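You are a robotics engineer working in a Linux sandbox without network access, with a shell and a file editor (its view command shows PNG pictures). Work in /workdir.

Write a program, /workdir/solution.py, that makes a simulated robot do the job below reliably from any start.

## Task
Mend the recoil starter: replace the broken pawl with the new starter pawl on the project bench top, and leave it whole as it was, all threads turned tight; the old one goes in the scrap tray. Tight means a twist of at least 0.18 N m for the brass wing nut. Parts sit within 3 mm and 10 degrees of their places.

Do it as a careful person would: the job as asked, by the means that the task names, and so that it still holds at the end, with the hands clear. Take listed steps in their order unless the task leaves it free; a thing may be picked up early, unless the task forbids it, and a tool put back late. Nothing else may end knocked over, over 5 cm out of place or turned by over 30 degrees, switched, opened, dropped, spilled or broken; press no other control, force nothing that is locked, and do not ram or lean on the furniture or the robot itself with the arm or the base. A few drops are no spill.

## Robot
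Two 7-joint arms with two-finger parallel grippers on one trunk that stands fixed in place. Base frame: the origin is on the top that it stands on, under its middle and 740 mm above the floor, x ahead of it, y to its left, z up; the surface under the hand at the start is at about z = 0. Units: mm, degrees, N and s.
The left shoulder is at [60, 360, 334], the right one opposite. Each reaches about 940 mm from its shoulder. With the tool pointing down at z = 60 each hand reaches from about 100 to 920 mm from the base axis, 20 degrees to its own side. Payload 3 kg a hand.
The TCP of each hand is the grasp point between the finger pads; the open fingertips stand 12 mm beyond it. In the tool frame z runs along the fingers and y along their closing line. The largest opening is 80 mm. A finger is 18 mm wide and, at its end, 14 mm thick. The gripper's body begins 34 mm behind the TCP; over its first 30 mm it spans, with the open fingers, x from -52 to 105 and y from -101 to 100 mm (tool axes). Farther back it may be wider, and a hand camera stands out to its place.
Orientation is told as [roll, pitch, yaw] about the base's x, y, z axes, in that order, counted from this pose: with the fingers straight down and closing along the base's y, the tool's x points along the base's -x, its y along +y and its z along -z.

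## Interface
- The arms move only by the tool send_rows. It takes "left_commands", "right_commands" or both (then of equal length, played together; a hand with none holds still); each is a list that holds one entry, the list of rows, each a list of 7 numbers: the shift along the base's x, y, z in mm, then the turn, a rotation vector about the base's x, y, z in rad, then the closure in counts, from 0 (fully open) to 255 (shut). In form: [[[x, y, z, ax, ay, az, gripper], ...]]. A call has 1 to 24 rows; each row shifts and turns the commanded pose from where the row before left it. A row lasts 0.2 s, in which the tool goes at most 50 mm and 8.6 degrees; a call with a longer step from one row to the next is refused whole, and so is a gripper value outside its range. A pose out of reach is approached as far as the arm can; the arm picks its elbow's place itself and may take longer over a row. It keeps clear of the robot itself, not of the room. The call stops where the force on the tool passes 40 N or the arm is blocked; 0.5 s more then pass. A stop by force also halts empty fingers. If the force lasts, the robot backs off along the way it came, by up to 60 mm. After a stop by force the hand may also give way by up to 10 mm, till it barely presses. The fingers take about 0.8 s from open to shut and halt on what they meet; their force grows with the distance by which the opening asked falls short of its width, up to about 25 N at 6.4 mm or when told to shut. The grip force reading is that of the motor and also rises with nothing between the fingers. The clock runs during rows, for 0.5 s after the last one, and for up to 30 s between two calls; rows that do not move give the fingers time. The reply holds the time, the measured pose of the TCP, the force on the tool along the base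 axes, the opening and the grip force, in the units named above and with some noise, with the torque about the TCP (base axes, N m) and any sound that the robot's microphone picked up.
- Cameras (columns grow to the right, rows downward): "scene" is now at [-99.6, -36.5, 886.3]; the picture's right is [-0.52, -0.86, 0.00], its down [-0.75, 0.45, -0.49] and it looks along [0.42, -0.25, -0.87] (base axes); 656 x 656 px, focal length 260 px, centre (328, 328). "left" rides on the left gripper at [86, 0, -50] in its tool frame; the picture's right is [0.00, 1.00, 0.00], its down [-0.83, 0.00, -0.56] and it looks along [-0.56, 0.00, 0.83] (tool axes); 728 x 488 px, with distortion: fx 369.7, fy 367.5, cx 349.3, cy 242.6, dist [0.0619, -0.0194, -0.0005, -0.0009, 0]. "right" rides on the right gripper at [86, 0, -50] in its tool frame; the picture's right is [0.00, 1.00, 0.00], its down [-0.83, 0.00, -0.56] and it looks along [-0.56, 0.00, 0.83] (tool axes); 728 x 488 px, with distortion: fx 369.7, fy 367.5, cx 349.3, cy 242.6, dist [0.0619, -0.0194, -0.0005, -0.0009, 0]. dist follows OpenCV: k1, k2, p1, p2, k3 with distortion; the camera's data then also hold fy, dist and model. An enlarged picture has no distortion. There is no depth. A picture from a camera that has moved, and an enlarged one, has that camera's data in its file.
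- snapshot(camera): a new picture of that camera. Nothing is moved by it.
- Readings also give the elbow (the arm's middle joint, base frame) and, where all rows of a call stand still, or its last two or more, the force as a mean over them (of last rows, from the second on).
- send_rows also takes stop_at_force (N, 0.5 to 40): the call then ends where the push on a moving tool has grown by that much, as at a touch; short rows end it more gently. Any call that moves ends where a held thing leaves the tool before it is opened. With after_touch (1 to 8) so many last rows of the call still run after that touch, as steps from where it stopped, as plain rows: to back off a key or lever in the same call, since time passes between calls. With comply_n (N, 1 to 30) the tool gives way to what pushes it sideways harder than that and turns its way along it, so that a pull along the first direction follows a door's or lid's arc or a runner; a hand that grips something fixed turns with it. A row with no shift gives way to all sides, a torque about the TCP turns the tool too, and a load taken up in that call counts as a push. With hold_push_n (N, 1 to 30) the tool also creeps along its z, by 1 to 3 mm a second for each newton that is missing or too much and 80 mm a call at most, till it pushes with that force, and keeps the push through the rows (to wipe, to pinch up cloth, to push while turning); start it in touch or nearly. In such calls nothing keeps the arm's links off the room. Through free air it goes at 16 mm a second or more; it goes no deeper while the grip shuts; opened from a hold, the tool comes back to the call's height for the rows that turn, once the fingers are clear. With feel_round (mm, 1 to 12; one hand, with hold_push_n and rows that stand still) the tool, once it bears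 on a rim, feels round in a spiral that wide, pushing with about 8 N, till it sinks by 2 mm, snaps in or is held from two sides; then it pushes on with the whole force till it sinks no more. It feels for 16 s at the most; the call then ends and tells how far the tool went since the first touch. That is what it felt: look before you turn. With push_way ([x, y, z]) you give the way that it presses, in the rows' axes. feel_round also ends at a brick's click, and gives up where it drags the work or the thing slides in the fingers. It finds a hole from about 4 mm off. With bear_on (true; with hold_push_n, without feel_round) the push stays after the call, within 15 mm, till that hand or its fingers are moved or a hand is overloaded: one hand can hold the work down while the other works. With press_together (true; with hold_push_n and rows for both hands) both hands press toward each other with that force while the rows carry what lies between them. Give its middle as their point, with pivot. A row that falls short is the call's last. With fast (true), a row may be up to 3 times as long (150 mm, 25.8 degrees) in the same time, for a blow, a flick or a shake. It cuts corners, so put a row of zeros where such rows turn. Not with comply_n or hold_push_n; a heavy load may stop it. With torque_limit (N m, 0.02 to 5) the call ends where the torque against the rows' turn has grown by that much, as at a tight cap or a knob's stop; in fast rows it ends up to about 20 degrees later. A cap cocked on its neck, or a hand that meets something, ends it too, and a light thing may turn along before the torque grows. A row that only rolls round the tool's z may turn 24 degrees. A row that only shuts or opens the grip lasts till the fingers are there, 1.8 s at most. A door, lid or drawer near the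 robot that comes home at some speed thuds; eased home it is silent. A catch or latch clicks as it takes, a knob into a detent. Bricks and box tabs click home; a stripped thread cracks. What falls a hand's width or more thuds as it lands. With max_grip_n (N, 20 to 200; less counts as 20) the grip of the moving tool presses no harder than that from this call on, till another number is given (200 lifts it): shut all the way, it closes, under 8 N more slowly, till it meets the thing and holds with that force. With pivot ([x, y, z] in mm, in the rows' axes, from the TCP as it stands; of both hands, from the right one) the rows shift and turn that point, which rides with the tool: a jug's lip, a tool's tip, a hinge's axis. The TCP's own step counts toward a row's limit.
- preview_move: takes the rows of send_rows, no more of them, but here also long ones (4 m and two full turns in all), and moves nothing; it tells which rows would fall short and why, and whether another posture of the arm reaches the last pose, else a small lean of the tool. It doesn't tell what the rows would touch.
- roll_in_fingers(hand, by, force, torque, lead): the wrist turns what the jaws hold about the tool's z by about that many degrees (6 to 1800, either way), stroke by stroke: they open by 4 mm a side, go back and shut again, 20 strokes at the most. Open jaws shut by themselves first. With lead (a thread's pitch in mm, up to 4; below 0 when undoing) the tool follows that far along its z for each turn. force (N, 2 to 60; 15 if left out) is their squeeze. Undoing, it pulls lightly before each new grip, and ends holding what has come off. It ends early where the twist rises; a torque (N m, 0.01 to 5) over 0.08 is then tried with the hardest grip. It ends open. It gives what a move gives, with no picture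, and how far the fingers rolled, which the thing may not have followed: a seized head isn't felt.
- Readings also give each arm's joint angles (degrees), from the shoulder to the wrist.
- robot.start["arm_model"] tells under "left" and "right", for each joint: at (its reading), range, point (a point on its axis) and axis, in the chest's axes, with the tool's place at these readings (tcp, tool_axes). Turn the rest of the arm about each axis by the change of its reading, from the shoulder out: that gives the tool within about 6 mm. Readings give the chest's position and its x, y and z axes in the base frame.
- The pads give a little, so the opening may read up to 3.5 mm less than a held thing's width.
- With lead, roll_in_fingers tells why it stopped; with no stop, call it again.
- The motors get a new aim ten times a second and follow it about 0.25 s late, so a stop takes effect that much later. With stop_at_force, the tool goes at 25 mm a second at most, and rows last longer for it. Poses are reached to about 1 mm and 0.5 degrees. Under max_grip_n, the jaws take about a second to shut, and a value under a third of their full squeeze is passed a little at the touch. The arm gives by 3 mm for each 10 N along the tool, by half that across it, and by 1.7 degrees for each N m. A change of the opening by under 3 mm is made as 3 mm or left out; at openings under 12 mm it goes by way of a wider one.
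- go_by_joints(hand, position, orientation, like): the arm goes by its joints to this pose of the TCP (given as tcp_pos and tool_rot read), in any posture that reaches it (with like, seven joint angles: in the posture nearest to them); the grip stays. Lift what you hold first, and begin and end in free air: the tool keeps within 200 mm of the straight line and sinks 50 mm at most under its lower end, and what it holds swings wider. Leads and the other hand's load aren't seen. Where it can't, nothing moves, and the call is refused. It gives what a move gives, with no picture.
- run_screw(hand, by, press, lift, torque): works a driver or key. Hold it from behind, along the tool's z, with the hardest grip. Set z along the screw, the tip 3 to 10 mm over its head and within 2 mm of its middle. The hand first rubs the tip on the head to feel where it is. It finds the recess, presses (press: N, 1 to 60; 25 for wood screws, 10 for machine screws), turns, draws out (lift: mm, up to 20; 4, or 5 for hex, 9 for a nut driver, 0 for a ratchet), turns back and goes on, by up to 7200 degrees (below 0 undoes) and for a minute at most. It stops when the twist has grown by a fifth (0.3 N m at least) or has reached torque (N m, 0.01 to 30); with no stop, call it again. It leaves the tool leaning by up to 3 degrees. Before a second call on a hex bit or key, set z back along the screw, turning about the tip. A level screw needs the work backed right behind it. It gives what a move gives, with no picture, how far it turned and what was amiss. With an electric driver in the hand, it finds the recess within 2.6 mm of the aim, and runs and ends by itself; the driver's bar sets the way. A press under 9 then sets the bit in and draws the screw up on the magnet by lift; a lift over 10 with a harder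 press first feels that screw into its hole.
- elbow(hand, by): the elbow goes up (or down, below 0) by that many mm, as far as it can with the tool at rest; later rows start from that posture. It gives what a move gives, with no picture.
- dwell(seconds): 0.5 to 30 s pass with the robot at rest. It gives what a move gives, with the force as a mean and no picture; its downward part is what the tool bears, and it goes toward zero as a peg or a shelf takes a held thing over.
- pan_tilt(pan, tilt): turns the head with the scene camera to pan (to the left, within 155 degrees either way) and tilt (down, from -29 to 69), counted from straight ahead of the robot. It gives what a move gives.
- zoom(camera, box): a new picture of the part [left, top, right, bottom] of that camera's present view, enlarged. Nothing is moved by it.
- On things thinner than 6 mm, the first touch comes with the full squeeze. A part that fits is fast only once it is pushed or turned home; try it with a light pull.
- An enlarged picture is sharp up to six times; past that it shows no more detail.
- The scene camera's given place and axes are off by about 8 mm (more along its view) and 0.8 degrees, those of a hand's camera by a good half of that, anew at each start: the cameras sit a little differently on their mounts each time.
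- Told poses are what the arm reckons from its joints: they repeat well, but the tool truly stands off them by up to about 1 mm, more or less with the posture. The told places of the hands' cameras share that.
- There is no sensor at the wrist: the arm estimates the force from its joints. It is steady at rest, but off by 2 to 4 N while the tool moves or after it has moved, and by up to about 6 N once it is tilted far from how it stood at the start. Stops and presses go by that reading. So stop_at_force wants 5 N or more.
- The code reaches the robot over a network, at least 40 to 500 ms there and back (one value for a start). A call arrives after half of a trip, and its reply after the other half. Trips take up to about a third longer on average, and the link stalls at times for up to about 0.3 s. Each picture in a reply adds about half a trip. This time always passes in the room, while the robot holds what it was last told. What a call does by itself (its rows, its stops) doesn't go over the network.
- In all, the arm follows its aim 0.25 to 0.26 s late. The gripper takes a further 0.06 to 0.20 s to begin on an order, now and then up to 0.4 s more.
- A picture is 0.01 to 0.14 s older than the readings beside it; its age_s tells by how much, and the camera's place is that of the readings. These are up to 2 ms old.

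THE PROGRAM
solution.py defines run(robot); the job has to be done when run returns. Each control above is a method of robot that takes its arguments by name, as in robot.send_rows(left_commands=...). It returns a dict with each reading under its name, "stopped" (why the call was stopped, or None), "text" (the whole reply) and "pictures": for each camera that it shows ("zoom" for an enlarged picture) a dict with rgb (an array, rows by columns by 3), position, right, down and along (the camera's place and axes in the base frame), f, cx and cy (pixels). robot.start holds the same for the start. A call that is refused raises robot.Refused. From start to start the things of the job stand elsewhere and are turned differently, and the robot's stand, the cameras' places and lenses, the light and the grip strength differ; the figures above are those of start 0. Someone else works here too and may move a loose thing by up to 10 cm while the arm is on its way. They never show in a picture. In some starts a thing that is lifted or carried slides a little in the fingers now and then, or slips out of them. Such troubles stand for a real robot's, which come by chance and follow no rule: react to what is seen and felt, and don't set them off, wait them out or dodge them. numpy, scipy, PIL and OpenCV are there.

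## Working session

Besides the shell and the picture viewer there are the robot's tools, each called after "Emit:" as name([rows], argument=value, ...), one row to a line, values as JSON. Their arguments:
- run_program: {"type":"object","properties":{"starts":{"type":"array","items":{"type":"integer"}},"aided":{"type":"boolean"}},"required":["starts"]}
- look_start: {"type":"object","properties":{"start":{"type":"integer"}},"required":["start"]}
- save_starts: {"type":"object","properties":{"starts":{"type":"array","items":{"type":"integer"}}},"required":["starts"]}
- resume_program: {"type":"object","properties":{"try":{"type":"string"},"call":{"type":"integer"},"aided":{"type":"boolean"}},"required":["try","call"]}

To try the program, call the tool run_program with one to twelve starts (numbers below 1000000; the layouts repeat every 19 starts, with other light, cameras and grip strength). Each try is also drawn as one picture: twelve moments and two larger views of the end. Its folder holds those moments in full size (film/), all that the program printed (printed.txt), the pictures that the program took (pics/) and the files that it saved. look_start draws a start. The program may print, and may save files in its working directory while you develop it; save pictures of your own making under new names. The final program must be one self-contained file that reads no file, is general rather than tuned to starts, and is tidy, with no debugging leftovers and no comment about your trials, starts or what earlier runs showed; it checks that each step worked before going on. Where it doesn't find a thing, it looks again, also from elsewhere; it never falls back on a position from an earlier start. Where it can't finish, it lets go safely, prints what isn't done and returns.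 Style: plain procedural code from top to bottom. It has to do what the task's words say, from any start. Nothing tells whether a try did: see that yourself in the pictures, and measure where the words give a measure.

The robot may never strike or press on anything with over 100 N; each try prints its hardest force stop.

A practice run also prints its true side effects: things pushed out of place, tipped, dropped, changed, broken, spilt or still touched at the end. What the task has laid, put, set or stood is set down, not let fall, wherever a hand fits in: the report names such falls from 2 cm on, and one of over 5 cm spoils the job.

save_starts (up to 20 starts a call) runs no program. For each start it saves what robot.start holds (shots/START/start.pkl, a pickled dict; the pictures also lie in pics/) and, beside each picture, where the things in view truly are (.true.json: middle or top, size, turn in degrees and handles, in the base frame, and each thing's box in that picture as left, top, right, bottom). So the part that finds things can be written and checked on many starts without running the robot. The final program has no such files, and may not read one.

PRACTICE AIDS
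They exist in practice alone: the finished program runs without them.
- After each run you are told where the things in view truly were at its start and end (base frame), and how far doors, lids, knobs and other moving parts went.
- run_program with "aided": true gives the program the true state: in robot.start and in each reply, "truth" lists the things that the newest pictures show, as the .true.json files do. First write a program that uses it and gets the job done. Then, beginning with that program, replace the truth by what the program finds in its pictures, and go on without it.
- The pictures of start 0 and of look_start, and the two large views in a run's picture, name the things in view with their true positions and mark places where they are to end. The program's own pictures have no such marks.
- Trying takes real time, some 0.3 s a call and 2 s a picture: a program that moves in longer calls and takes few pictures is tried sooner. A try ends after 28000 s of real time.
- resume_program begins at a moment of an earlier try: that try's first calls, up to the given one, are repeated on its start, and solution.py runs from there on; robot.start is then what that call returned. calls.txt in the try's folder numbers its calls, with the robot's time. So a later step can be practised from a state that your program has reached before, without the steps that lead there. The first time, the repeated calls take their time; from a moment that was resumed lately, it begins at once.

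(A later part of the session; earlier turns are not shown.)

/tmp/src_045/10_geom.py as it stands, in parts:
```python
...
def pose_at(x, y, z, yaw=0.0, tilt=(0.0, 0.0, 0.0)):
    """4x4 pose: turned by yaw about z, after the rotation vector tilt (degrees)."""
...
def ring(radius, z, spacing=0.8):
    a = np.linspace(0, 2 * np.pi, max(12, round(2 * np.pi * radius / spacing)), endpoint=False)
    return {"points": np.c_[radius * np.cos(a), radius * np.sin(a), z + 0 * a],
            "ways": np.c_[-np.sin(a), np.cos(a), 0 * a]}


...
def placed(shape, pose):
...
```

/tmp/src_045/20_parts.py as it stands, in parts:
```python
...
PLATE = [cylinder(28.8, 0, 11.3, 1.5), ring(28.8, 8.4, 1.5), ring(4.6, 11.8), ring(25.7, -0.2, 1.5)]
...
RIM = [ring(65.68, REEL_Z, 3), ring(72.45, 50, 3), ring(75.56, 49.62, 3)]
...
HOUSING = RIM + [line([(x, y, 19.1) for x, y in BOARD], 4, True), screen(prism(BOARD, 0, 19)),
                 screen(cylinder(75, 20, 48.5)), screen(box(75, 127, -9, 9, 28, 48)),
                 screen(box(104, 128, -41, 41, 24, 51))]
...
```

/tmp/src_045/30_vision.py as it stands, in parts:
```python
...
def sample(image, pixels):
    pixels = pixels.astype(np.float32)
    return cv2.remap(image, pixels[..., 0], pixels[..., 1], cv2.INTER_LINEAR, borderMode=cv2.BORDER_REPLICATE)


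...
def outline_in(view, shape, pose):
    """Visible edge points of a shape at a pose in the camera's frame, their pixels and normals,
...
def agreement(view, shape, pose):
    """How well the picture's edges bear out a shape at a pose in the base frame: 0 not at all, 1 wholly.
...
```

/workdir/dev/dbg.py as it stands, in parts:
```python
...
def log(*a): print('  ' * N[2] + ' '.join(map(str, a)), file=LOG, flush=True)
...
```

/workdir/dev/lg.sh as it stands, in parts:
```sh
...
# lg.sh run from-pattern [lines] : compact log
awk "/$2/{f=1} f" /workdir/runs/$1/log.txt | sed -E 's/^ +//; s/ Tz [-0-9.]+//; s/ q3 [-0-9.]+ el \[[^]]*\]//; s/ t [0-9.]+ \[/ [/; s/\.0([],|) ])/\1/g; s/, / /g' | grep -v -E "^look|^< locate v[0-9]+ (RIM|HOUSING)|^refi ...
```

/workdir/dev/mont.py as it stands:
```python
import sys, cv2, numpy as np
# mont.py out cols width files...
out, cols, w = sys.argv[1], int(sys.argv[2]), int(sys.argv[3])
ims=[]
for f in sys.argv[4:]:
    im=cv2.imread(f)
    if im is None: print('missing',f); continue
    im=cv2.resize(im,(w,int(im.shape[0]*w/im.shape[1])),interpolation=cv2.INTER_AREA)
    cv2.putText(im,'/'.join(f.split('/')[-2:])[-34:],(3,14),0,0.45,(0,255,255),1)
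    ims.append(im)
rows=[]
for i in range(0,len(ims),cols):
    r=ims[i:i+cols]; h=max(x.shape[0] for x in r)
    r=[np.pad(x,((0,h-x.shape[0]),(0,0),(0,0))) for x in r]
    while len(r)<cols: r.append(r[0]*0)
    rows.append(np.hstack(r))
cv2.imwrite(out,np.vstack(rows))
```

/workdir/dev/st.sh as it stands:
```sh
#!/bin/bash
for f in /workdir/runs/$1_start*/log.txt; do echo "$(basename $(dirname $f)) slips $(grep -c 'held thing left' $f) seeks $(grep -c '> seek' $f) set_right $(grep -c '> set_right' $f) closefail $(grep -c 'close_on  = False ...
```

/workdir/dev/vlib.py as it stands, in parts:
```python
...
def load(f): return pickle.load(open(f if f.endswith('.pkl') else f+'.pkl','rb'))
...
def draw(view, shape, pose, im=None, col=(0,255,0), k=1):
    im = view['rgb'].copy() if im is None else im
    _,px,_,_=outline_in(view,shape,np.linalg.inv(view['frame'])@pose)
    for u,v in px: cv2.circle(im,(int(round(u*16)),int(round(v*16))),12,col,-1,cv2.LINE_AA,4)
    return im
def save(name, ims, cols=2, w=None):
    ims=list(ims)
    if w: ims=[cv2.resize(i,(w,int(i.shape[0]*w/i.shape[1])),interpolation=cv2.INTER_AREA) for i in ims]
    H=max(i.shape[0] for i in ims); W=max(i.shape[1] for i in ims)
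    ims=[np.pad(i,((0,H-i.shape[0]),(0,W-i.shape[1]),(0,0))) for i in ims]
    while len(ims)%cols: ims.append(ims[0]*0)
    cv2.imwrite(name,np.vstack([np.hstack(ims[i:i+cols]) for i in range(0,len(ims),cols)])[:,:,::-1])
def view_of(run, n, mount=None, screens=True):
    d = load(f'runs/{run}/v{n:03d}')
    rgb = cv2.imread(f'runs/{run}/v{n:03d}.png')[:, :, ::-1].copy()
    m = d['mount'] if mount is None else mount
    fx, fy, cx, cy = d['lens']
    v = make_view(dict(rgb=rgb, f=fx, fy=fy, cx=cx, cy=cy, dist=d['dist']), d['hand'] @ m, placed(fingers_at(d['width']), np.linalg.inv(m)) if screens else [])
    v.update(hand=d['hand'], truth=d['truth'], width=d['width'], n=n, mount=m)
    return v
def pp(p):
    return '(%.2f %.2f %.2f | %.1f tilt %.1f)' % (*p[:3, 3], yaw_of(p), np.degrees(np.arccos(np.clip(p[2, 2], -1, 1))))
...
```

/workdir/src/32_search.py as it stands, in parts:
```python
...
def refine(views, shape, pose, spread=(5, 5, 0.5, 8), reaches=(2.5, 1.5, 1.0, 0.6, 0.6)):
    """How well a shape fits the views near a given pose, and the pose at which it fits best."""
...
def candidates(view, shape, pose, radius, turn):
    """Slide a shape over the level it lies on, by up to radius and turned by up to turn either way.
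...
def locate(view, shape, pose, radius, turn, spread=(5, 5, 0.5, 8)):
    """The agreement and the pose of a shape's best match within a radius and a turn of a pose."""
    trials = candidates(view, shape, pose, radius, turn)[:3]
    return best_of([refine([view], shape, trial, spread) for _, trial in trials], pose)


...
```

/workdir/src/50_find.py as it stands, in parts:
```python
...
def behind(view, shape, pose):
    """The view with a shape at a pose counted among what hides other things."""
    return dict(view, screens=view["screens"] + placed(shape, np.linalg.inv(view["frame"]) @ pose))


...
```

Emit:
run_program(starts=[62,63,64,65,66,67,68,69,70,71,72,73], aided=false)

```text
start 62: the program ran to its end; ended at 736 s after 409 calls; force stops 0; side effects: none; picture: runs/049_start62/film.png
truly, at the start (base frame, mm): recoil starter middle [347.0, -327.0, 44.0], turned -72.0 degrees; starter pawl middle [331.0, -276.0, 55.0], turned 108.0 degrees; guide plate middle [340.0, -306.0, 68.0], turned -72.0 degrees; starter pawl middle [205.0, -129.0, 18.0], turned -45.0 degrees; brass wing nut middle [340.0, -306.0, 83.0], turned -72.0 degrees; broken pawl middle [346.0, -337.0, 55.0], turned -72.0 degrees; scrap tray inside top [547.0, -489.0, 4.0], turned -14.0 degrees; leaflet middle [720.0, -208.0, 133.0], turned -43.0 degrees; scrap tray middle [547.0, -489.0, 15.0], turned -14.0 degrees
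truly, at the end (base frame, mm): recoil starter middle [347.0, -326.0, 44.0], turned -73.0 degrees; starter pawl middle [331.0, -276.0, 55.0], turned 107.0 degrees; guide plate middle [341.0, -305.0, 68.0], turned -73.0 degrees; brass wing nut middle [340.0, -305.0, 83.0], turned -71.0 degrees; broken pawl middle [546.0, -488.0, 10.0], turned -91.0 degrees; scrap tray inside top [547.0, -489.0, 4.0], turned -14.0 degrees; scrap tray middle [547.0, -489.0, 15.0], turned -14.0 degrees; leaflet middle [720.0, -208.0, 133.0], turned -43.0 degrees
The wing nut is tight, at about 0.39 N m.
Done: the new pawl is in, the starter is closed and the broken pawl lies in the scrap tray.

start 63: the program ran to its end; ended at 723 s after 380 calls; force stops 0; side effects: none; picture: runs/049_start63/film.png
truly, at the start (base frame, mm): recoil starter middle [386.0, -236.0, 44.0], turned -47.0 degrees; guide plate middle [371.0, -220.0, 68.0], turned -47.0 degrees; broken pawl middle [390.0, -245.0, 55.0], turned -47.0 degrees; scrap tray inside top [493.0, -468.0, 4.0], turned -60.0 degrees; leaflet middle [613.0, -133.0, 133.0], turned -50.0 degrees; scrap tray middle [493.0, -468.0, 15.0], turned -60.0 degrees
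truly, at the end (base frame, mm): recoil starter middle [386.0, -235.0, 44.0], turned -47.0 degrees; starter pawl middle [349.0, -197.0, 55.0], turned 133.0 degrees; guide plate middle [371.0, -220.0, 68.0], turned -47.0 degrees; brass wing nut middle [370.0, -219.0, 83.0], turned 142.0 degrees; broken pawl middle [492.0, -468.0, 10.0], turned -90.0 degrees; scrap tray inside top [493.0, -468.0, 4.0], turned -60.0 degrees; scrap tray middle [493.0, -468.0, 15.0], turned -60.0 degrees; leaflet middle [613.0, -133.0, 133.0], turned -50.0 degrees
The wing nut is tight, at about 0.54 N m.
Done: the new pawl is in, the starter is closed and the broken pawl lies in the scrap tray.

start 64: the program ran to its end; ended at 866 s after 418 calls; force stops 0; side effects: none; picture: runs/049_start64/film.png
truly, at the start (base frame, mm): recoil starter middle [380.0, -254.0, 44.0], turned -44.0 degrees; starter pawl middle [342.0, -217.0, 55.0], turned 136.0 degrees; guide plate middle [364.0, -239.0, 68.0], turned -44.0 degrees; starter pawl middle [182.0, -112.0, 18.0], turned -43.0 degrees; brass wing nut middle [364.0, -239.0, 83.0], turned -44.0 degrees; scrap tray inside top [511.0, -451.0, 4.0], turned -20.0 degrees; scrap tray middle [511.0, -451.0, 15.0], turned -20.0 degrees; leaflet middle [705.0, -197.0, 133.0], turned -46.0 degrees
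truly, at the end (base frame, mm): recoil starter middle [378.0, -255.0, 44.0], turned -44.0 degrees; starter pawl middle [340.0, -217.0, 55.0], turned 136.0 degrees; guide plate middle [363.0, -239.0, 68.0], turned -41.0 degrees; brass wing nut middle [362.0, -239.0, 83.0], turned 143.0 degrees; broken pawl middle [511.0, -451.0, 10.0], turned -89.0 degrees; scrap tray inside top [511.0, -451.0, 4.0], turned -20.0 degrees; scrap tray middle [511.0, -451.0, 15.0], turned -20.0 degrees; leaflet middle [705.0, -197.0, 133.0], turned -46.0 degrees
The wing nut is tight, at about 0.40 N m.
Done: the new pawl is in, the starter is closed and the broken pawl lies in the scrap tray.

start 65: the program ran to its end; ended at 851 s after 423 calls; force stops 0; side effects: none; picture: runs/049_start65/film.png
truly, at the start (base frame, mm): recoil starter middle [383.0, -215.0, 44.0], turned -28.0 degrees; starter pawl middle [336.0, -190.0, 55.0], turned 152.0 degrees; guide plate middle [363.0, -205.0, 68.0], turned -28.0 degrees; starter pawl middle [174.0, -113.0, 18.0], turned -36.0 degrees; brass wing nut middle [363.0, -205.0, 83.0], turned -28.0 degrees; scrap tray inside top [492.0, -447.0, 4.0], turned -35.0 degrees; leaflet middle [636.0, -121.0, 133.0], turned -42.0 degrees; scrap tray middle [492.0, -447.0, 15.0], turned -35.0 degrees
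truly, at the end (base frame, mm): recoil starter middle [382.0, -214.0, 44.0], turned -29.0 degrees; starter pawl middle [335.0, -189.0, 55.0], turned 151.0 degrees; guide plate middle [362.0, -203.0, 68.0], turned -29.0 degrees; brass wing nut middle [362.0, -203.0, 83.0], turned 161.0 degrees; broken pawl middle [491.0, -446.0, 10.0], turned -90.0 degrees; scrap tray inside top [492.0, -447.0, 4.0], turned -35.0 degrees; scrap tray middle [492.0, -447.0, 15.0], turned -35.0 degrees; leaflet middle [636.0, -121.0, 133.0], turned -42.0 degrees
The wing nut is tight, at about 0.46 N m.
Done: the new pawl is in, the starter is closed and the broken pawl lies in the scrap tray.

start 66: the program ran to its end; ended at 708 s after 385 calls; force stops 0; side effects: none; picture: runs/049_start66/film.png
truly, at the start (base frame, mm): recoil starter middle [319.0, -314.0, 44.0], turned -52.0 degrees; starter pawl middle [286.0, -273.0, 55.0], turned 128.0 degrees; guide plate middle [305.0, -297.0, 68.0], turned -52.0 degrees; starter pawl middle [214.0, -134.0, 18.0], turned -38.0 degrees; brass wing nut middle [305.0, -297.0, 83.0], turned -52.0 degrees; scrap tray inside top [501.0, -452.0, 4.0], turned -54.0 degrees; leaflet middle [602.0, -121.0, 133.0], turned -52.0 degrees; scrap tray middle [501.0, -452.0, 15.0], turned -54.0 degrees
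truly, at the end (base frame, mm): recoil starter middle [318.0, -314.0, 44.0], turned -52.0 degrees; starter pawl middle [285.0, -272.0, 55.0], turned 128.0 degrees; guide plate middle [305.0, -296.0, 68.0], turned -51.0 degrees; brass wing nut middle [305.0, -297.0, 83.0], turned 136.0 degrees; broken pawl middle [500.0, -452.0, 10.0], turned -92.0 degrees; scrap tray inside top [501.0, -452.0, 4.0], turned -54.0 degrees; scrap tray middle [501.0, -452.0, 15.0], turned -54.0 degrees; leaflet middle [602.0, -121.0, 133.0], turned -52.0 degrees
The wing nut is tight, at about 0.42 N m.
Done: the new pawl is in, the starter is closed and the broken pawl lies in the scrap tray.

start 67: the program ran to its end; ended at 765 s after 382 calls; force stops 0; side effects: none; picture: runs/049_start67/film.png
truly, at the start (base frame, mm): recoil starter middle [279.0, -302.0, 44.0], turned -64.0 degrees; starter pawl middle [256.0, -254.0, 55.0], turned 116.0 degrees; guide plate middle [269.0, -282.0, 68.0], turned -64.0 degrees; starter pawl middle [165.0, -101.0, 18.0], turned -42.0 degrees; brass wing nut middle [269.0, -282.0, 83.0], turned -64.0 degrees; broken pawl middle [279.0, -312.0, 55.0], turned -64.0 degrees; scrap tray inside top [501.0, -435.0, 4.0], turned -33.0 degrees; leaflet middle [652.0, -148.0, 133.0], turned -37.0 degrees; scrap tray middle [501.0, -435.0, 15.0], turned -33.0 degrees
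truly, at the end (base frame, mm): recoil starter middle [279.0, -302.0, 44.0], turned -64.0 degrees; starter pawl middle [256.0, -254.0, 55.0], turned 116.0 degrees; guide plate middle [269.0, -282.0, 68.0], turned -65.0 degrees; brass wing nut middle [269.0, -282.0, 83.0], turned -55.0 degrees; broken pawl middle [499.0, -435.0, 10.0], turned -90.0 degrees; scrap tray inside top [501.0, -435.0, 4.0], turned -33.0 degrees; scrap tray middle [501.0, -435.0, 15.0], turned -33.0 degrees; leaflet middle [652.0, -148.0, 133.0], turned -37.0 degrees
The wing nut is tight, at about 0.41 N m.
Done: the new pawl is in, the starter is closed and the broken pawl lies in the scrap tray.

start 68: the program ran to its end; ended at 747 s after 410 calls; force stops 0; side effects: none; picture: runs/049_start68/film.png
truly, at the start (base frame, mm): recoil starter middle [420.0, -196.0, 44.0], turned -51.0 degrees; starter pawl middle [386.0, -155.0, 55.0], turned 129.0 degrees; guide plate middle [406.0, -179.0, 68.0], turned -51.0 degrees; starter pawl middle [148.0, -121.0, 18.0], turned -51.0 degrees; brass wing nut middle [406.0, -179.0, 83.0], turned -51.0 degrees; broken pawl middle [422.0, -205.0, 55.0], turned -51.0 degrees; scrap tray inside top [506.0, -456.0, 4.0], turned -70.0 degrees; leaflet middle [636.0, -113.0, 133.0], turned -45.0 degrees; scrap tray middle [506.0, -456.0, 15.0], turned -70.0 degrees
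truly, at the end (base frame, mm): recoil starter middle [419.0, -195.0, 44.0], turned -51.0 degrees; starter pawl middle [386.0, -154.0, 55.0], turned 129.0 degrees; guide plate middle [405.0, -177.0, 68.0], turned -50.0 degrees; brass wing nut middle [405.0, -178.0, 83.0], turned 133.0 degrees; broken pawl middle [505.0, -456.0, 10.0], turned -90.0 degrees; scrap tray inside top [506.0, -456.0, 4.0], turned -70.0 degrees; scrap tray middle [506.0, -456.0, 15.0], turned -70.0 degrees; leaflet middle [636.0, -113.0, 133.0], turned -45.0 degrees
The wing nut is tight, at about 0.44 N m.
Done: the new pawl is in, the starter is closed and the broken pawl lies in the scrap tray.

start 69: the program ran to its end; ended at 702 s after 393 calls; force stops 0; side effects: none; picture: runs/049_start69/film.png
truly, at the start (base frame, mm): recoil starter middle [367.0, -232.0, 44.0], turned -48.0 degrees; starter pawl middle [332.0, -192.0, 55.0], turned 132.0 degrees; guide plate middle [353.0, -215.0, 68.0], turned -48.0 degrees; starter pawl middle [141.0, -123.0, 18.0], turned -61.0 degrees; brass wing nut middle [353.0, -215.0, 83.0], turned -48.0 degrees; broken pawl middle [370.0, -241.0, 55.0], turned -48.0 degrees; scrap tray inside top [496.0, -465.0, 4.0], turned -28.0 degrees; scrap tray middle [496.0, -465.0, 15.0], turned -28.0 degrees; leaflet middle [654.0, -137.0, 133.0], turned -38.0 degrees; parts board middle [136.0, -126.0, 6.0], turned -61.0 degrees
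truly, at the end (base frame, mm): recoil starter middle [367.0, -230.0, 44.0], turned -49.0 degrees; starter pawl middle [332.0, -190.0, 55.0], turned 131.0 degrees; guide plate middle [353.0, -214.0, 68.0], turned -45.0 degrees; brass wing nut middle [353.0, -213.0, 83.0], turned 140.0 degrees; broken pawl middle [495.0, -466.0, 10.0], turned -89.0 degrees; scrap tray inside top [496.0, -465.0, 4.0], turned -28.0 degrees; scrap tray middle [496.0, -465.0, 15.0], turned -28.0 degrees; leaflet middle [654.0, -137.0, 133.0], turned -38.0 degrees
The wing nut is tight, at about 0.52 N m.
Done: the new pawl is in, the starter is closed and the broken pawl lies in the scrap tray.

start 70: the program ran to its end; ended at 797 s after 379 calls; force stops 0; side effects: none; picture: runs/049_start70/film.png
truly, at the start (base frame, mm): recoil starter middle [336.0, -270.0, 44.0], turned -67.0 degrees; starter pawl middle [315.0, -221.0, 55.0], turned 113.0 degrees; guide plate middle [327.0, -250.0, 68.0], turned -67.0 degrees; starter pawl middle [162.0, -140.0, 18.0], turned -50.0 degrees; brass wing nut middle [327.0, -250.0, 83.0], turned -67.0 degrees; broken pawl middle [336.0, -280.0, 55.0], turned -67.0 degrees; scrap tray inside top [494.0, -463.0, 4.0], turned -37.0 degrees; leaflet middle [646.0, -165.0, 133.0], turned -54.0 degrees; scrap tray middle [494.0, -463.0, 15.0], turned -37.0 degrees
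truly, at the end (base frame, mm): recoil starter middle [335.0, -269.0, 44.0], turned -67.0 degrees; starter pawl middle [314.0, -220.0, 55.0], turned 113.0 degrees; guide plate middle [326.0, -248.0, 68.0], turned -70.0 degrees; brass wing nut middle [326.0, -249.0, 83.0], turned -66.0 degrees; broken pawl middle [490.0, -463.0, 10.0], turned -90.0 degrees; scrap tray inside top [494.0, -463.0, 4.0], turned -37.0 degrees; scrap tray middle [494.0, -463.0, 15.0], turned -37.0 degrees; leaflet middle [646.0, -165.0, 133.0], turned -54.0 degrees
The wing nut is tight, at about 0.61 N m.
Done: the new pawl is in, the starter is closed and the broken pawl lies in the scrap tray.

start 71: the program ran to its end; ended at 752 s after 382 calls; force stops 0; side effects: none; picture: runs/049_start71/film.png
truly, at the start (base frame, mm): recoil starter middle [328.0, -277.0, 44.0], turned -2.0 degrees; starter pawl middle [275.0, -275.0, 55.0], turned 178.0 degrees; guide plate middle [306.0, -276.0, 68.0], turned -2.0 degrees; starter pawl middle [174.0, -99.0, 18.0], turned -42.0 degrees; scrap tray inside top [500.0, -437.0, 4.0], turned -41.0 degrees; leaflet middle [641.0, -154.0, 133.0], turned -31.0 degrees; scrap tray middle [500.0, -437.0, 15.0], turned -41.0 degrees; parts board middle [170.0, -104.0, 6.0], turned -42.0 degrees
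truly, at the end (base frame, mm): recoil starter middle [328.0, -277.0, 44.0], turned -2.0 degrees; starter pawl middle [275.0, -274.0, 55.0], turned 178.0 degrees; guide plate middle [306.0, -276.0, 68.0], turned -3.0 degrees; brass wing nut middle [306.0, -276.0, 83.0], turned 6.0 degrees; broken pawl middle [498.0, -438.0, 10.0], turned -90.0 degrees; scrap tray inside top [500.0, -437.0, 4.0], turned -41.0 degrees; scrap tray middle [500.0, -437.0, 15.0], turned -41.0 degrees; leaflet middle [641.0, -154.0, 133.0], turned -31.0 degrees
The wing nut is tight, at about 0.39 N m.
Done: the new pawl is in, the starter is closed and the broken pawl lies in the scrap tray.

start 72: the program ran to its end; ended at 870 s after 413 calls; force stops 0; side effects: none; picture: runs/049_start72/film.png
truly, at the start (base frame, mm): recoil starter middle [276.0, -317.0, 44.0], turned -62.0 degrees; starter pawl middle [252.0, -270.0, 55.0], turned 118.0 degrees; guide plate middle [266.0, -297.0, 68.0], turned -62.0 degrees; starter pawl middle [184.0, -107.0, 18.0], turned -50.0 degrees; brass wing nut middle [266.0, -297.0, 83.0], turned -62.0 degrees; scrap tray inside top [516.0, -435.0, 4.0], turned -58.0 degrees; leaflet middle [648.0, -140.0, 133.0], turned -35.0 degrees; scrap tray middle [516.0, -435.0, 15.0], turned -58.0 degrees
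truly, at the end (base frame, mm): recoil starter middle [286.0, -315.0, 44.0], turned -62.0 degrees; starter pawl middle [261.0, -268.0, 55.0], turned 118.0 degrees; guide plate middle [275.0, -296.0, 68.0], turned -62.0 degrees; brass wing nut middle [276.0, -296.0, 83.0], turned -58.0 degrees; broken pawl middle [514.0, -434.0, 10.0], turned -90.0 degrees; scrap tray inside top [516.0, -435.0, 4.0], turned -58.0 degrees; scrap tray middle [516.0, -435.0, 15.0], turned -58.0 degrees; leaflet middle [648.0, -140.0, 133.0], turned -35.0 degrees
The wing nut is tight, at about 0.61 N m.
Done: the new pawl is in, the starter is closed and the broken pawl lies in the scrap tray.

start 73: the program ran to its end; ended at 698 s after 369 calls; force stops 0; side effects: none; picture: runs/049_start73/film.png
truly, at the start (base frame, mm): recoil starter middle [442.0, -257.0, 44.0], turned -36.0 degrees; guide plate middle [424.0, -244.0, 68.0], turned -36.0 degrees; brass wing nut middle [424.0, -244.0, 83.0], turned -36.0 degrees; broken pawl middle [447.0, -265.0, 55.0], turned -36.0 degrees; scrap tray inside top [560.0, -486.0, 4.0], turned -30.0 degrees; leaflet middle [683.0, -167.0, 133.0], turned -49.0 degrees; scrap tray middle [560.0, -486.0, 15.0], turned -30.0 degrees
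truly, at the end (base frame, mm): recoil starter middle [442.0, -256.0, 44.0], turned -36.0 degrees; starter pawl middle [400.0, -225.0, 55.0], turned 144.0 degrees; guide plate middle [425.0, -243.0, 68.0], turned -41.0 degrees; brass wing nut middle [425.0, -243.0, 83.0], turned 154.0 degrees; broken pawl middle [559.0, -486.0, 10.0], turned -91.0 degrees; scrap tray inside top [560.0, -486.0, 4.0], turned -30.0 degrees; scrap tray middle [560.0, -486.0, 15.0], turned -30.0 degrees; leaflet middle [683.0, -167.0, 133.0], turned -49.0 degrees
The wing nut is tight, at about 0.42 N m.
Done: the new pawl is in, the starter is closed and the broken pawl lies in the scrap tray.
```

```bash
cd /workdir && dev/st.sh 049; cat dev/vlib.py; for s in 62 63 64 65 66 67 68 69 70 71 72 73; do awk '/===== scrap/{exit} /look v[0-9]+ left/{v=$2} END{printf "runs/049_start'$s'/v%03d.png\n", substr(v,2)}' runs/049_start$s/log.txt; done > /tmp/l.txt; python dev/mont.py /tmp/m.png 4 400 $(cat /tmp/l.txt); for s in 62 63 64 65 66 67 68 69 70 71 72 73; do echo $s $(awk '/> keep_seated new pawl/{f=1} f&&/< see_part/{print; exit}' runs/049_start$s/log.txt | sed -E 's/.*True//') $(awk '/> keep_seated new pawl/{f=1} f&&/< see_starter/{print; exit}' runs/049_start$s/log.txt | sed -E 's/.*v[0-9]+//'); done
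```

```text
049_start62 slips 1 seeks 3 set_right 0 closefail 0 feel 0 pick_ups 5 surveys 1/1 40N 0 cal 0.81 0.87 
049_start63 slips 0 seeks 2 set_right 0 closefail 0 feel 0 pick_ups 4 surveys 1/1 40N 0 cal 0.82 0.86 
049_start64 slips 1 seeks 2 set_right 0 closefail 0 feel 0 pick_ups 5 surveys 4/1 40N 0 cal 0.83 0.87 
049_start65 slips 0 seeks 3 set_right 0 closefail 0 feel 0 pick_ups 4 surveys 1/1 40N 0 cal 0.79 0.86 
049_start66 slips 0 seeks 2 set_right 0 closefail 0 feel 0 pick_ups 4 surveys 1/1 40N 0 cal 0.82 0.87 
049_start67 slips 0 seeks 1 set_right 0 closefail 0 feel 0 pick_ups 4 surveys 1/1 40N 0 cal 0.80 0.88 
049_start68 slips 0 seeks 4 set_right 0 closefail 0 feel 0 pick_ups 4 surveys 2/1 40N 0 cal 0.84 0.87 
049_start69 slips 1 seeks 2 set_right 0 closefail 0 feel 0 pick_ups 5 surveys 1/1 40N 0 cal 0.83 0.87 
049_start70 slips 0 seeks 1 set_right 0 closefail 0 feel 0 pick_ups 4 surveys 1/1 40N 0 cal 0.82 0.87 
049_start71 slips 0 seeks 1 set_right 0 closefail 0 feel 0 pick_ups 4 surveys 1/1 40N 0 cal 0.84 0.87 
049_start72 slips 0 seeks 2 set_right 0 closefail 0 feel 0 pick_ups 4 surveys 1/1 40N 0 cal 0.81 0.87 
049_start73 slips 0 seeks 1 set_right 0 closefail 0 feel 0 pick_ups 4 surveys 1/1 40N 0 cal 0.82 0.87 
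import glob, pickle, os
src=''.join(open(f).read()+'\n\n' for f in sorted(glob.glob('/workdir/src/*.py')))
exec(compile(src,'solution','exec'))
np.set_printoptions(precision=2,suppress=True,linewidth=200)
def load(f): return pickle.load(open(f if f.endswith('.pkl') else f+'.pkl','rb'))
def told(pic):
    F=np.eye(4); F[:3,:3]=np.stack([pic['right'],pic['down'],pic['along']],1); F[:3,3]=pic['position']; return F
def draw(view, shape, pose, im=None, col=(0,255,0), k=1):
    im = view['rgb'].copy() if im is None else im
    _,px,_,_=outline_in(view,shape,np.linalg.inv(view['frame'])@pose)
    for u,v in px: cv2.circle(im,(int(round(u*16)),int(round(v*16))),12,col,-1,cv2.LINE_AA,4)
    return im
def save(name, ims, cols=2, w=None):
    ims=list(ims)
    if w: ims=[cv2.resize(i,(w,int(i.shape[0]*w/i.shape[1])),interpolation=cv2.INTER_AREA) for i in ims]
    H=max(i.shape[0] for i in ims); W=max(i.shape[1] for i in ims)
    ims=[np.pad(i,((0,H-i.shape[0]),(0,W-i.shape[1]),(0,0))) for i in ims]
    while len(ims)%cols: ims.append(ims[0]*0)
    cv2.imwrite(name,np.vstack([np.hstack(ims[i:i+cols]) for i in range(0,len(ims),cols)])[:,:,::-1])
def view_of(run, n, mount=None, screens=True):
    d = load(f'runs/{run}/v{n:03d}')
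    rgb = cv2.imread(f'runs/{run}/v{n:03d}.png')[:, :, ::-1].copy()
    m = d['mount'] if mount is None else mount
    fx, fy, cx, cy = d['lens']
    v = make_view(dict(rgb=rgb, f=fx, fy=fy, cx=cx, cy=cy, dist=d['dist']), d['hand'] @ m, placed(fingers_at(d['width']), np.linalg.inv(m)) if screens else [])
    v.update(hand=d['hand'], truth=d['truth'], width=d['width'], n=n, mount=m)
    return v
def pp(p):
    return '(%.2f %.2f %.2f | %.1f tilt %.1f)' % (*p[:3, 3], yaw_of(p), np.degrees(np.arccos(np.clip(p[2, 2], -1, 1))))
def fit_ring(V, P, R, z, scr=(), reach=(1.0,.6,.4,.3), xy=False):
    sh=[ring(R,0,max(.4,R/25))]
    def terms(y):
        o=[]
        for v,p in zip(V,P):
            C=np.linalg.inv(v['frame'])@p
            o.append((dict(v,screens=v['screens']+placed(scr,C)),sh,C@pose_at(y[2],y[3],y[1])@np.diag([y[0]/R,y[0]/R,1,1])))
        return o
    return fit_edges(terms,[R,z,0,0],[1,1]+[1 if xy else 1e-3]*2,reach)
def tri(obs):
    A=np.zeros((3,3)); b=np.zeros(3); rays=[]
    for v,P,(u,w) in obs:
        F=np.linalg.inv(P)@v['frame']; fx,fy,cx,cy=v['lens']
        d=F[:3,:3]@[(u-cx)/fx,(w-cy)/fy,1]; d/=np.linalg.norm(d); M=np.eye(3)-np.outer(d,d); A+=M; b+=M@F[:3,3]; rays.append((M,F[:3,3]))
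    x=np.linalg.solve(A,b); return x,max(np.linalg.norm(M@(x-o)) for M,o in rays)
def onz(v,P,u,w,z):
    F=np.linalg.inv(P)@v['frame']; fx,fy,cx,cy=v['lens']
    d=F[:3,:3]@[(u-cx)/fx,(w-cy)/fy,1]; return F[:3,3]+d*(z-F[2,3])/d[2]
def fit_box(V, P, b, scr=(), reach=(3,2,1.5,1,.6), spread=3, top_only=False):
    b=np.array(b,float); sh=[box(*b,2)]
    if top_only: sh=[line([(b[0],b[2],b[5]),(b[1],b[2],b[5]),(b[1],b[3],b[5]),(b[0],b[3],b[5])],2,True)]
    def A(y):
        M=np.eye(4)
        for i in range(3):
            s=(y[2*i+1]-y[2*i])/(b[2*i+1]-b[2*i]); M[i,i]=s; M[i,3]=y[2*i]-s*b[2*i]
        return M
    def terms(y):
        o=[]
        for v,p in zip(V,P):
            C=np.linalg.inv(v['frame'])@p
            o.append((dict(v,screens=v['screens']+placed(scr,C)),sh,C@A(y)))
        return o
    return fit_edges(terms,b,[spread]*6,reach)
def old_view(run,name,mount):
    p=load(f'runs/{run}/{name}'); H=pose_at(*p['tcp']); H[:3,:3]=Rotation.from_euler('xyz',p['rot'],degrees=True).as_matrix()
    v=make_view(p,H@mount,placed(fingers_at(p['width']),np.linalg.inv(mount))); v.update(hand=H,truth=p['truth'],width=p['width']); return v
62 (349.2 -335.3 49.2|-72.1 t0.0) (339.9 -305.6 -0.0|-72.7 t0.0)
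63 (392.2 -241.8 49.4|-46.4 t0.0) (371.0 -219.2 0.1|-46.6 t0.0)
64 (385.9 -260.6 49.1|-44.5 t0.0) (363.6 -238.8 -0.0|-44.4 t0.0)
65 (391.4 -218.0 49.3|-27.4 t0.0) (363.7 -204.1 0.1|-27.7 t0.0)
66 (324.2 -320.7 49.2|-51.5 t0.0) (304.9 -296.4 0.0|-51.4 t0.0)
67 (281.8 -309.9 49.0|-63.4 t0.0) (268.4 -282.0 -0.1|-64.2 t0.0)
68 (426.2 -202.8 49.2|-50.2 t0.0) (406.3 -178.9 0.1|-50.9 t0.0)
69 (373.4 -236.5 49.4|-48.4 t0.0) (353.0 -213.4 0.2|-48.5 t0.0)
70 (338.9 -278.4 49.1|-67.4 t0.0) (326.9 -250.2 -0.0|-67.1 t0.0)
71 (336.9 -277.7 49.1|-1.9 t0.0) (306.0 -276.3 -0.0|-2.4 t0.0)
72 (289.7 -321.9 48.9|-60.9 t0.0) (275.0 -295.0 -0.2|-61.7 t0.0)
73 (450.0 -262.0 49.4|-35.7 t0.0) (424.7 -244.0 0.2|-35.9 t0.0)
```

View /tmp/m.png

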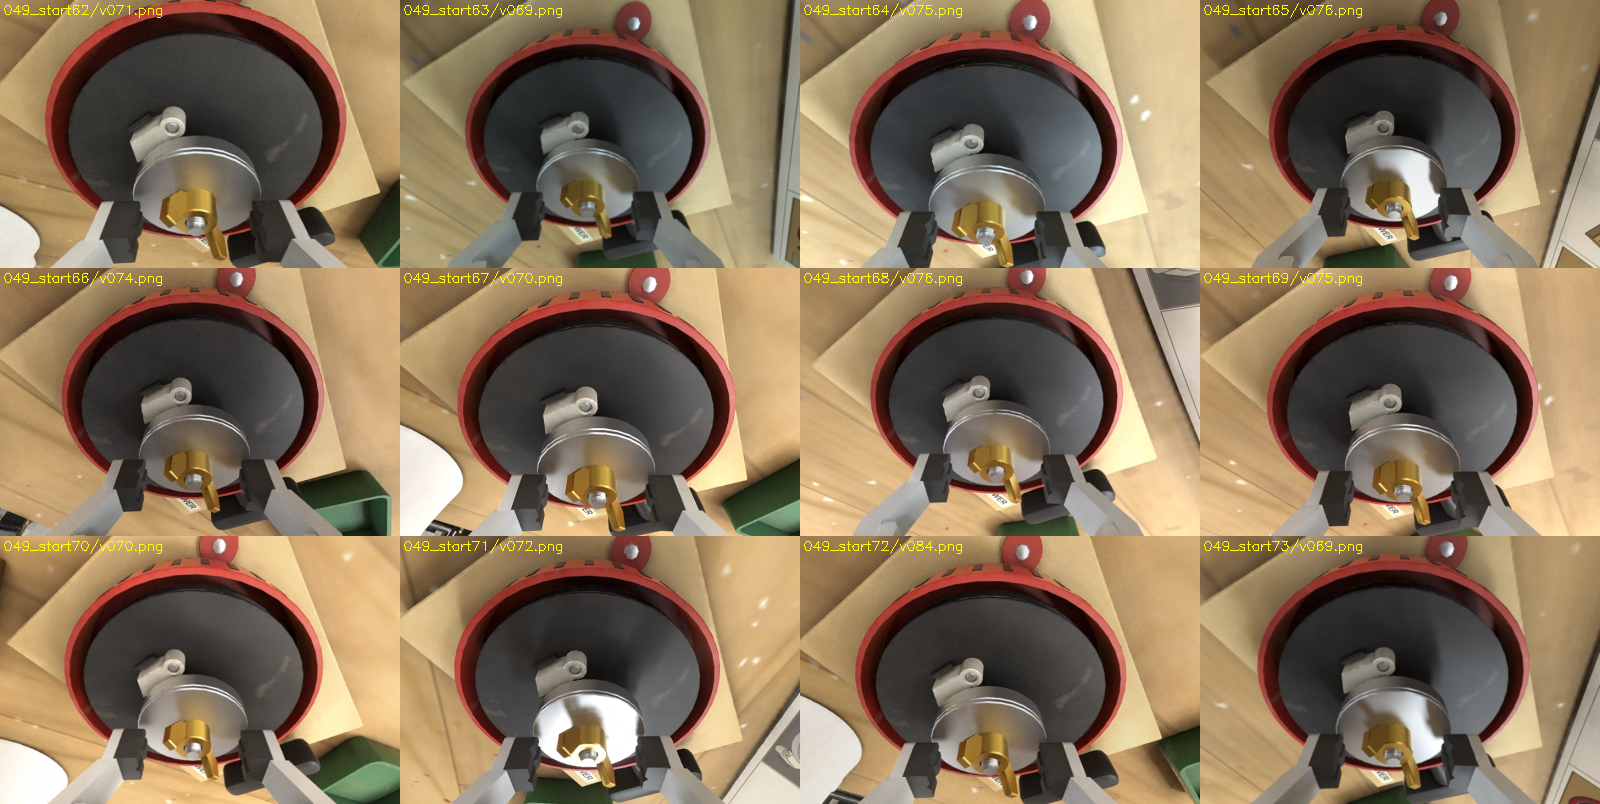

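```bash
cd /workdir && for s in 64 68; do grep -n -B4 -A7 "> survey_starter" runs/049_start$s/log.txt | tail -n +13 | sed -E 's/^[0-9]+[-:] +//; s/ Tz [-0-9.]+//; s/ q3 [-0-9.]+ el \[[^]]*\]//; s/ F \[[^]]*\]//' | grep -E "look|HOUSING|--" | cut -c1-150; echo; done; python - <<'E'
import glob,re,numpy as np
for f in sorted(glob.glob('/workdir/runs/04[69]_start*/log.txt')):
    sc=[float(m.group(1)) for m in re.finditer(r'< locate v\d+ HOUSING \([^)]*\) 2 8 = \[([0-9.]+)',open(f).read())]
    print(f.split('/')[-2],len(sc),sorted(sc)[:4],np.median(sc))
E
```

```text
--
look v57 left (364.1 -239.7 95.5|160.2 t0.1)
< locate v57 HOUSING (363.8 -239.2 -0.1|-44.2 t0.0) 2 8 = [0.69 (363.8 -239.2 -0.1|-40.3 t0.0)] 
look v58 left (319.9 -129.4 250.3|-70.1 t0.3)
< locate v58 HOUSING (363.8 -239.0 0.3|-0.0 t0.0) 4 180 [8 8 4 5] = [0.90 (363.8 -238.8 0.6|-44.2 t0.0)] 
--
look v61 left (364.0 -239.6 93.8|159.9 t0.1)
< locate v61 HOUSING (363.8 -239.2 0.0|-44.3 t0.0) 2 8 = [0.69 (363.8 -239.2 0.0|-41.1 t0.0)] 
look v62 left (320.0 -129.7 250.2|-70.2 t0.2)
< locate v62 HOUSING (364.1 -239.0 0.2|-0.0 t0.0) 4 180 [8 8 4 5] = [0.90 (364.1 -238.6 0.6|-44.1 t0.0)] 
--
look v66 left (362.9 -238.8 92.8|159.9 t0.0)
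< locate v66 HOUSING (363.0 -238.9 -0.1|-44.2 t0.0) 2 8 = [0.70 (363.0 -238.9 -0.1|-41.0 t0.0)] 
look v67 left (321.2 -131.0 249.7|-69.9 t0.2)
< locate v67 HOUSING (363.1 -238.8 -0.0|-0.0 t0.0) 4 180 [8 8 4 5] = [0.90 (363.1 -238.5 0.3|-44.1 t0.0)] 

--
look v34 left (423.0 -206.1 115.4|-51.0 t0.2)
< locate v34 HOUSING (406.2 -178.9 -0.1|-51.0 t0.0) 2 8 = [0.69 (403.2 -178.3 -0.1|-49.7 t0.0)] 
look v35 left (320.0 -130.6 250.7|-70.0 t0.3)
< locate v35 HOUSING (405.8 -179.5 0.6|0.0 t0.0) 4 180 [8 8 4 5] = [0.93 (405.7 -179.5 0.6|-50.8 t0.0)] 

046_start50 36 [0.82, 0.82, 0.83, 0.83] 0.84
046_start51 37 [0.89, 0.9, 0.9, 0.9] 0.91
046_start52 40 [0.77, 0.78, 0.79, 0.79] 0.88
046_start53 40 [0.85, 0.86, 0.86, 0.86] 0.9
046_start54 36 [0.76, 0.77, 0.79, 0.8] 0.88
046_start55 40 [0.69, 0.74, 0.74, 0.75] 0.83
046_start56 38 [0.79, 0.8, 0.8, 0.8] 0.89
046_start57 38 [0.71, 0.73, 0.74, 0.74] 0.87
046_start58 37 [0.73, 0.75, 0.82, 0.82] 0.85
046_start59 38 [0.8, 0.81, 0.82, 0.82] 0.84
046_start60 38 [0.83, 0.85, 0.86, 0.87] 0.91
046_start61 36 [0.81, 0.81, 0.82, 0.82] 0.88
049_start62 38 [0.83, 0.83, 0.84, 0.84] 0.86
049_start63 36 [0.8, 0.81, 0.81, 0.81] 0.87
049_start64 39 [0.69, 0.69, 0.7, 0.71] 0.84
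049_start65 36 [0.79, 0.8, 0.8, 0.8] 0.88
049_start66 36 [0.84, 0.84, 0.84, 0.84] 0.875
049_start67 37 [0.78, 0.83, 0.84, 0.84] 0.87
049_start68 38 [0.69, 0.8, 0.84, 0.85] 0.88
049_start69 36 [0.8, 0.8, 0.81, 0.81] 0.84
049_start70 37 [0.85, 0.86, 0.87, 0.87] 0.89
049_start71 39 [0.74, 0.76, 0.76, 0.77] 0.88
049_start72 40 [0.77, 0.81, 0.82, 0.82] 0.855
049_start73 36 [0.76, 0.79, 0.79, 0.8] 0.89
```

```bash
cd /workdir && cat > /tmp/a.py <<'E'
exec(open('dev/vlib.py').read())
ims=[]
for run,n in ('049_start64',57),('049_start64',66),('049_start68',34):
    v=view_of(run,n); d=load(f'runs/{run}/v{n:03d}'); S=d['job']['starter']
    s0,p0=locate(v,RIM,S,14,0)
    print(run,n,'rim',round(s0,2),pp(p0),'belief',pp(S),round(agreement(v,HOUSING,S),2))
    print('  cands',[(round(s,2),pp(p)) for s,p in candidates(v,HOUSING,p0,2,8)])
    s1,p1=locate(v,HOUSING,p0,2,8); print('  loc',round(s1,2),pp(p1))
    s2,p2=refine([v],HOUSING,p0); print('  ref',round(s2,2),pp(p2))
    s3,p3=refine([v],HOUSING,S); print('  refS',round(s3,2),pp(p3))
    ims.append(draw(v,HOUSING,p1,draw(v,HOUSING,S),(255,0,255)))
save('/tmp/m.png',ims,2)
E
python /tmp/a.py
```

```text
049_start64 57 rim 0.84 (363.84 -239.16 -0.05 | -44.2 tilt 0.0) belief (363.48 -239.14 0.08 | -44.2 tilt 0.0) 0.73
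  cands [(0.56, '(361.54 -239.16 -0.05 | -41.0 tilt 0.0)')]
  loc 0.69 (363.85 -239.15 -0.06 | -40.3 tilt 0.0)
  ref 0.74 (363.85 -239.15 -0.04 | -44.2 tilt 0.0)
  refS 0.74 (363.85 -239.15 -0.03 | -44.2 tilt 0.0)
049_start64 66 rim 0.87 (362.99 -238.89 -0.10 | -44.2 tilt 0.0) belief (363.10 -238.92 -0.16 | -44.2 tilt 0.0) 0.76
  cands [(0.56, '(360.69 -238.89 -0.10 | -41.0 tilt 0.0)')]
  loc 0.7 (362.98 -238.90 -0.10 | -41.0 tilt 0.0)
  ref 0.76 (362.99 -238.89 -0.09 | -44.3 tilt 0.0)
  refS 0.76 (362.99 -238.89 -0.09 | -44.3 tilt 0.0)
049_start68 34 rim 0.96 (406.16 -178.94 -0.09 | -51.0 tilt 0.0) belief (406.15 -179.04 -0.23 | -51.0 tilt 0.0) 0.95
  cands [(0.58, '(403.86 -178.94 -0.09 | -49.4 tilt 0.0)')]
  loc 0.69 (403.16 -178.34 -0.09 | -49.7 tilt 0.0)
  ref 0.95 (406.16 -178.94 -0.09 | -50.8 tilt 0.0)
  refS 0.95 (406.16 -178.94 -0.09 | -50.8 tilt 0.0)
```

View /tmp/m.png

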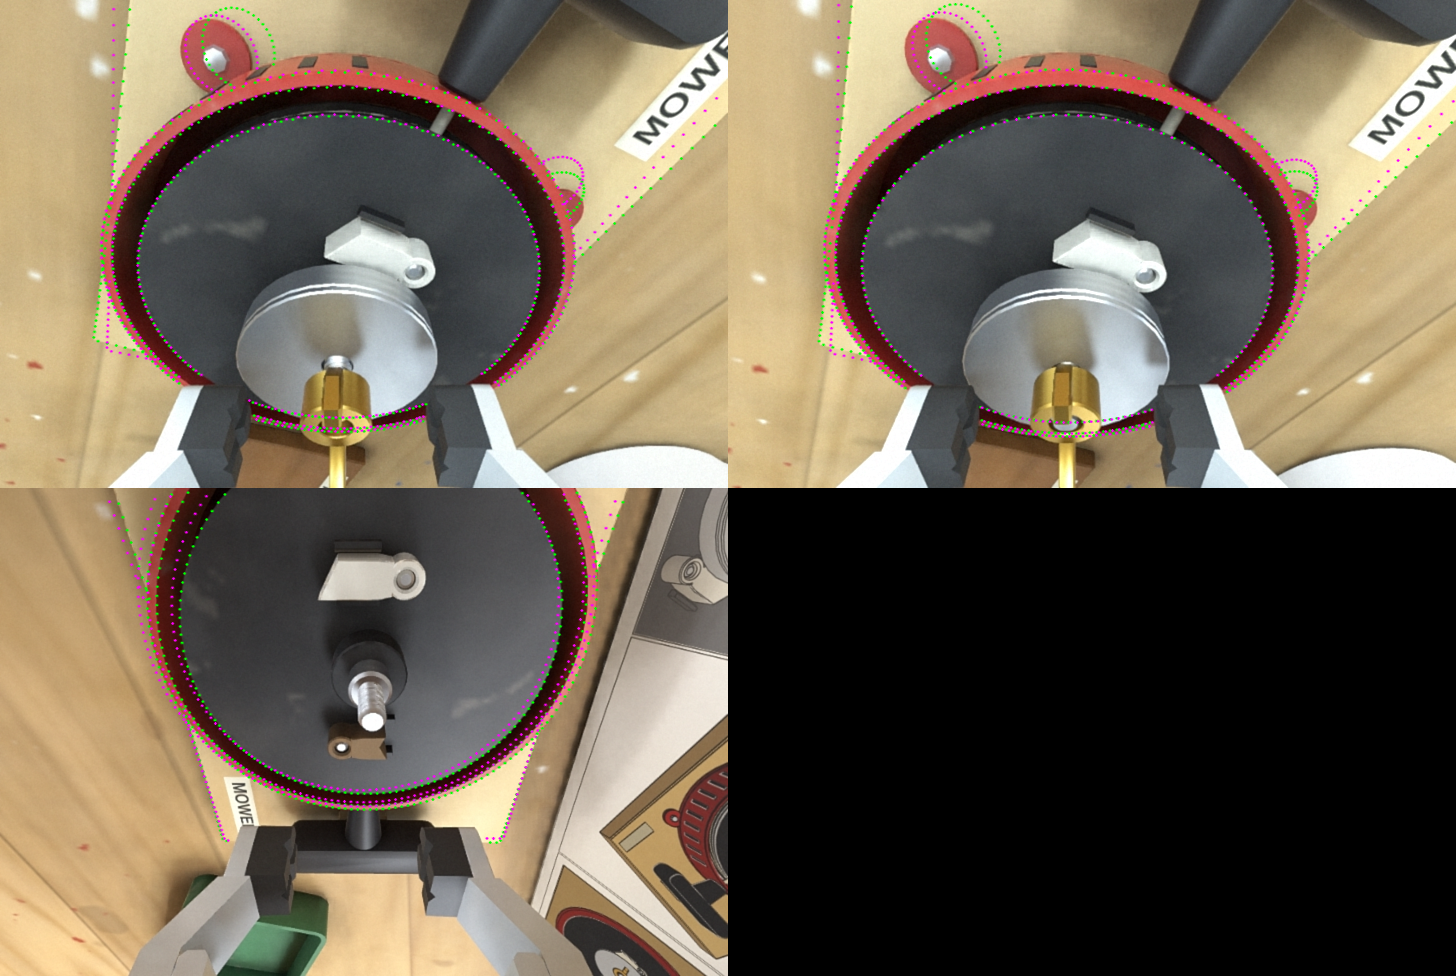

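```bash
cd /workdir && cat > /tmp/a.py <<'E'
exec(open('dev/vlib.py').read())
import re
for s in range(50,74):
    run=('046' if s<62 else '049')+'_start%d'%s
    st=load(f'runs/{run}/state_open_the_starter'); S=st['starter']; m=st['mount']['left']
    V=[view_of(run,n,m) for n in range(6,11)]
    V=[behind(v,[p for p in HOUSING if 'planes' in p]+placed(PLATE[:1],pose_at(0,0,62)),S) for v in V]
    out=[]
    sh=[ring(10.1,21.5,0.8)]
    for a0 in 135,45,-45,-135:
        best=(0,0)
        for a in np.arange(a0-20,a0+20.1,1):
            P=S@pose_at(0,0,0,a)@pose_at(81.7,0,0)
            sc=[]
            for v in V:
                _,px,nm,share=outline_in(v,sh,np.linalg.inv(v['frame'])@P)
                if len(px)>25:
                    dbl=np.c_[nm[:,0]**2-nm[:,1]**2,2*nm[:,0]*nm[:,1]]
                    sc.append((sample(v['field'],px[None])[0]*dbl).sum(1).mean())
            if sc and np.mean(sc)>best[0]: best=(np.mean(sc),a)
        out.append('%5.0f(%.2f)'%(best[1],best[0]))
    print(s,s%19,*out)
E
python /tmp/a.py
```

```text
50 12   135(0.76)    50(0.81)   -39(0.01)  -142(0.04)
51 13   135(0.79)     0(0.00)   -54(0.04)  -122(0.01)
52 14   135(0.80)    50(0.82)   -50(0.88)  -155(0.06)
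53 15   135(0.80)    50(0.86)     0(0.00)     0(0.00)
54 16   135(0.69)    50(0.78)   -50(0.82)  -126(0.06)
55 17   135(0.79)    50(0.76)   -50(0.85)  -122(0.04)
56 18   135(0.79)    50(0.80)   -50(0.86)  -125(0.12)
57 0   135(0.78)    50(0.81)   -50(0.84)  -137(0.13)
58 1   135(0.79)    50(0.90)   -50(0.72)     0(0.00)
59 2   135(0.77)    50(0.82)   -50(0.74)     0(0.00)
60 3   135(0.80)    52(0.30)   -50(0.65)  -124(0.00)
61 4   135(0.75)    50(0.85)   -49(0.57)  -121(0.01)
62 5   135(0.79)     0(0.00)   -50(0.71)     0(0.00)
63 6   135(0.77)    50(0.86)   -50(0.80)  -125(0.00)
64 7   135(0.77)    50(0.83)   -50(0.80)  -119(0.01)
65 8   135(0.81)    50(0.84)   -50(0.87)  -133(0.03)
66 9   135(0.80)    50(0.85)     0(0.00)     0(0.00)
67 10   135(0.80)    50(0.83)   -51(0.55)  -128(0.00)
68 11   135(0.78)    50(0.83)     0(0.00)     0(0.00)
69 12   135(0.79)    50(0.83)     0(0.00)     0(0.00)
70 13   135(0.77)    50(0.84)   -50(0.72)  -127(0.02)
71 14   135(0.82)    50(0.85)   -50(0.87)  -155(0.05)
72 15   135(0.78)    50(0.85)   -54(0.06)     0(0.00)
73 16   135(0.73)    50(0.82)   -50(0.83)  -126(0.07)
```

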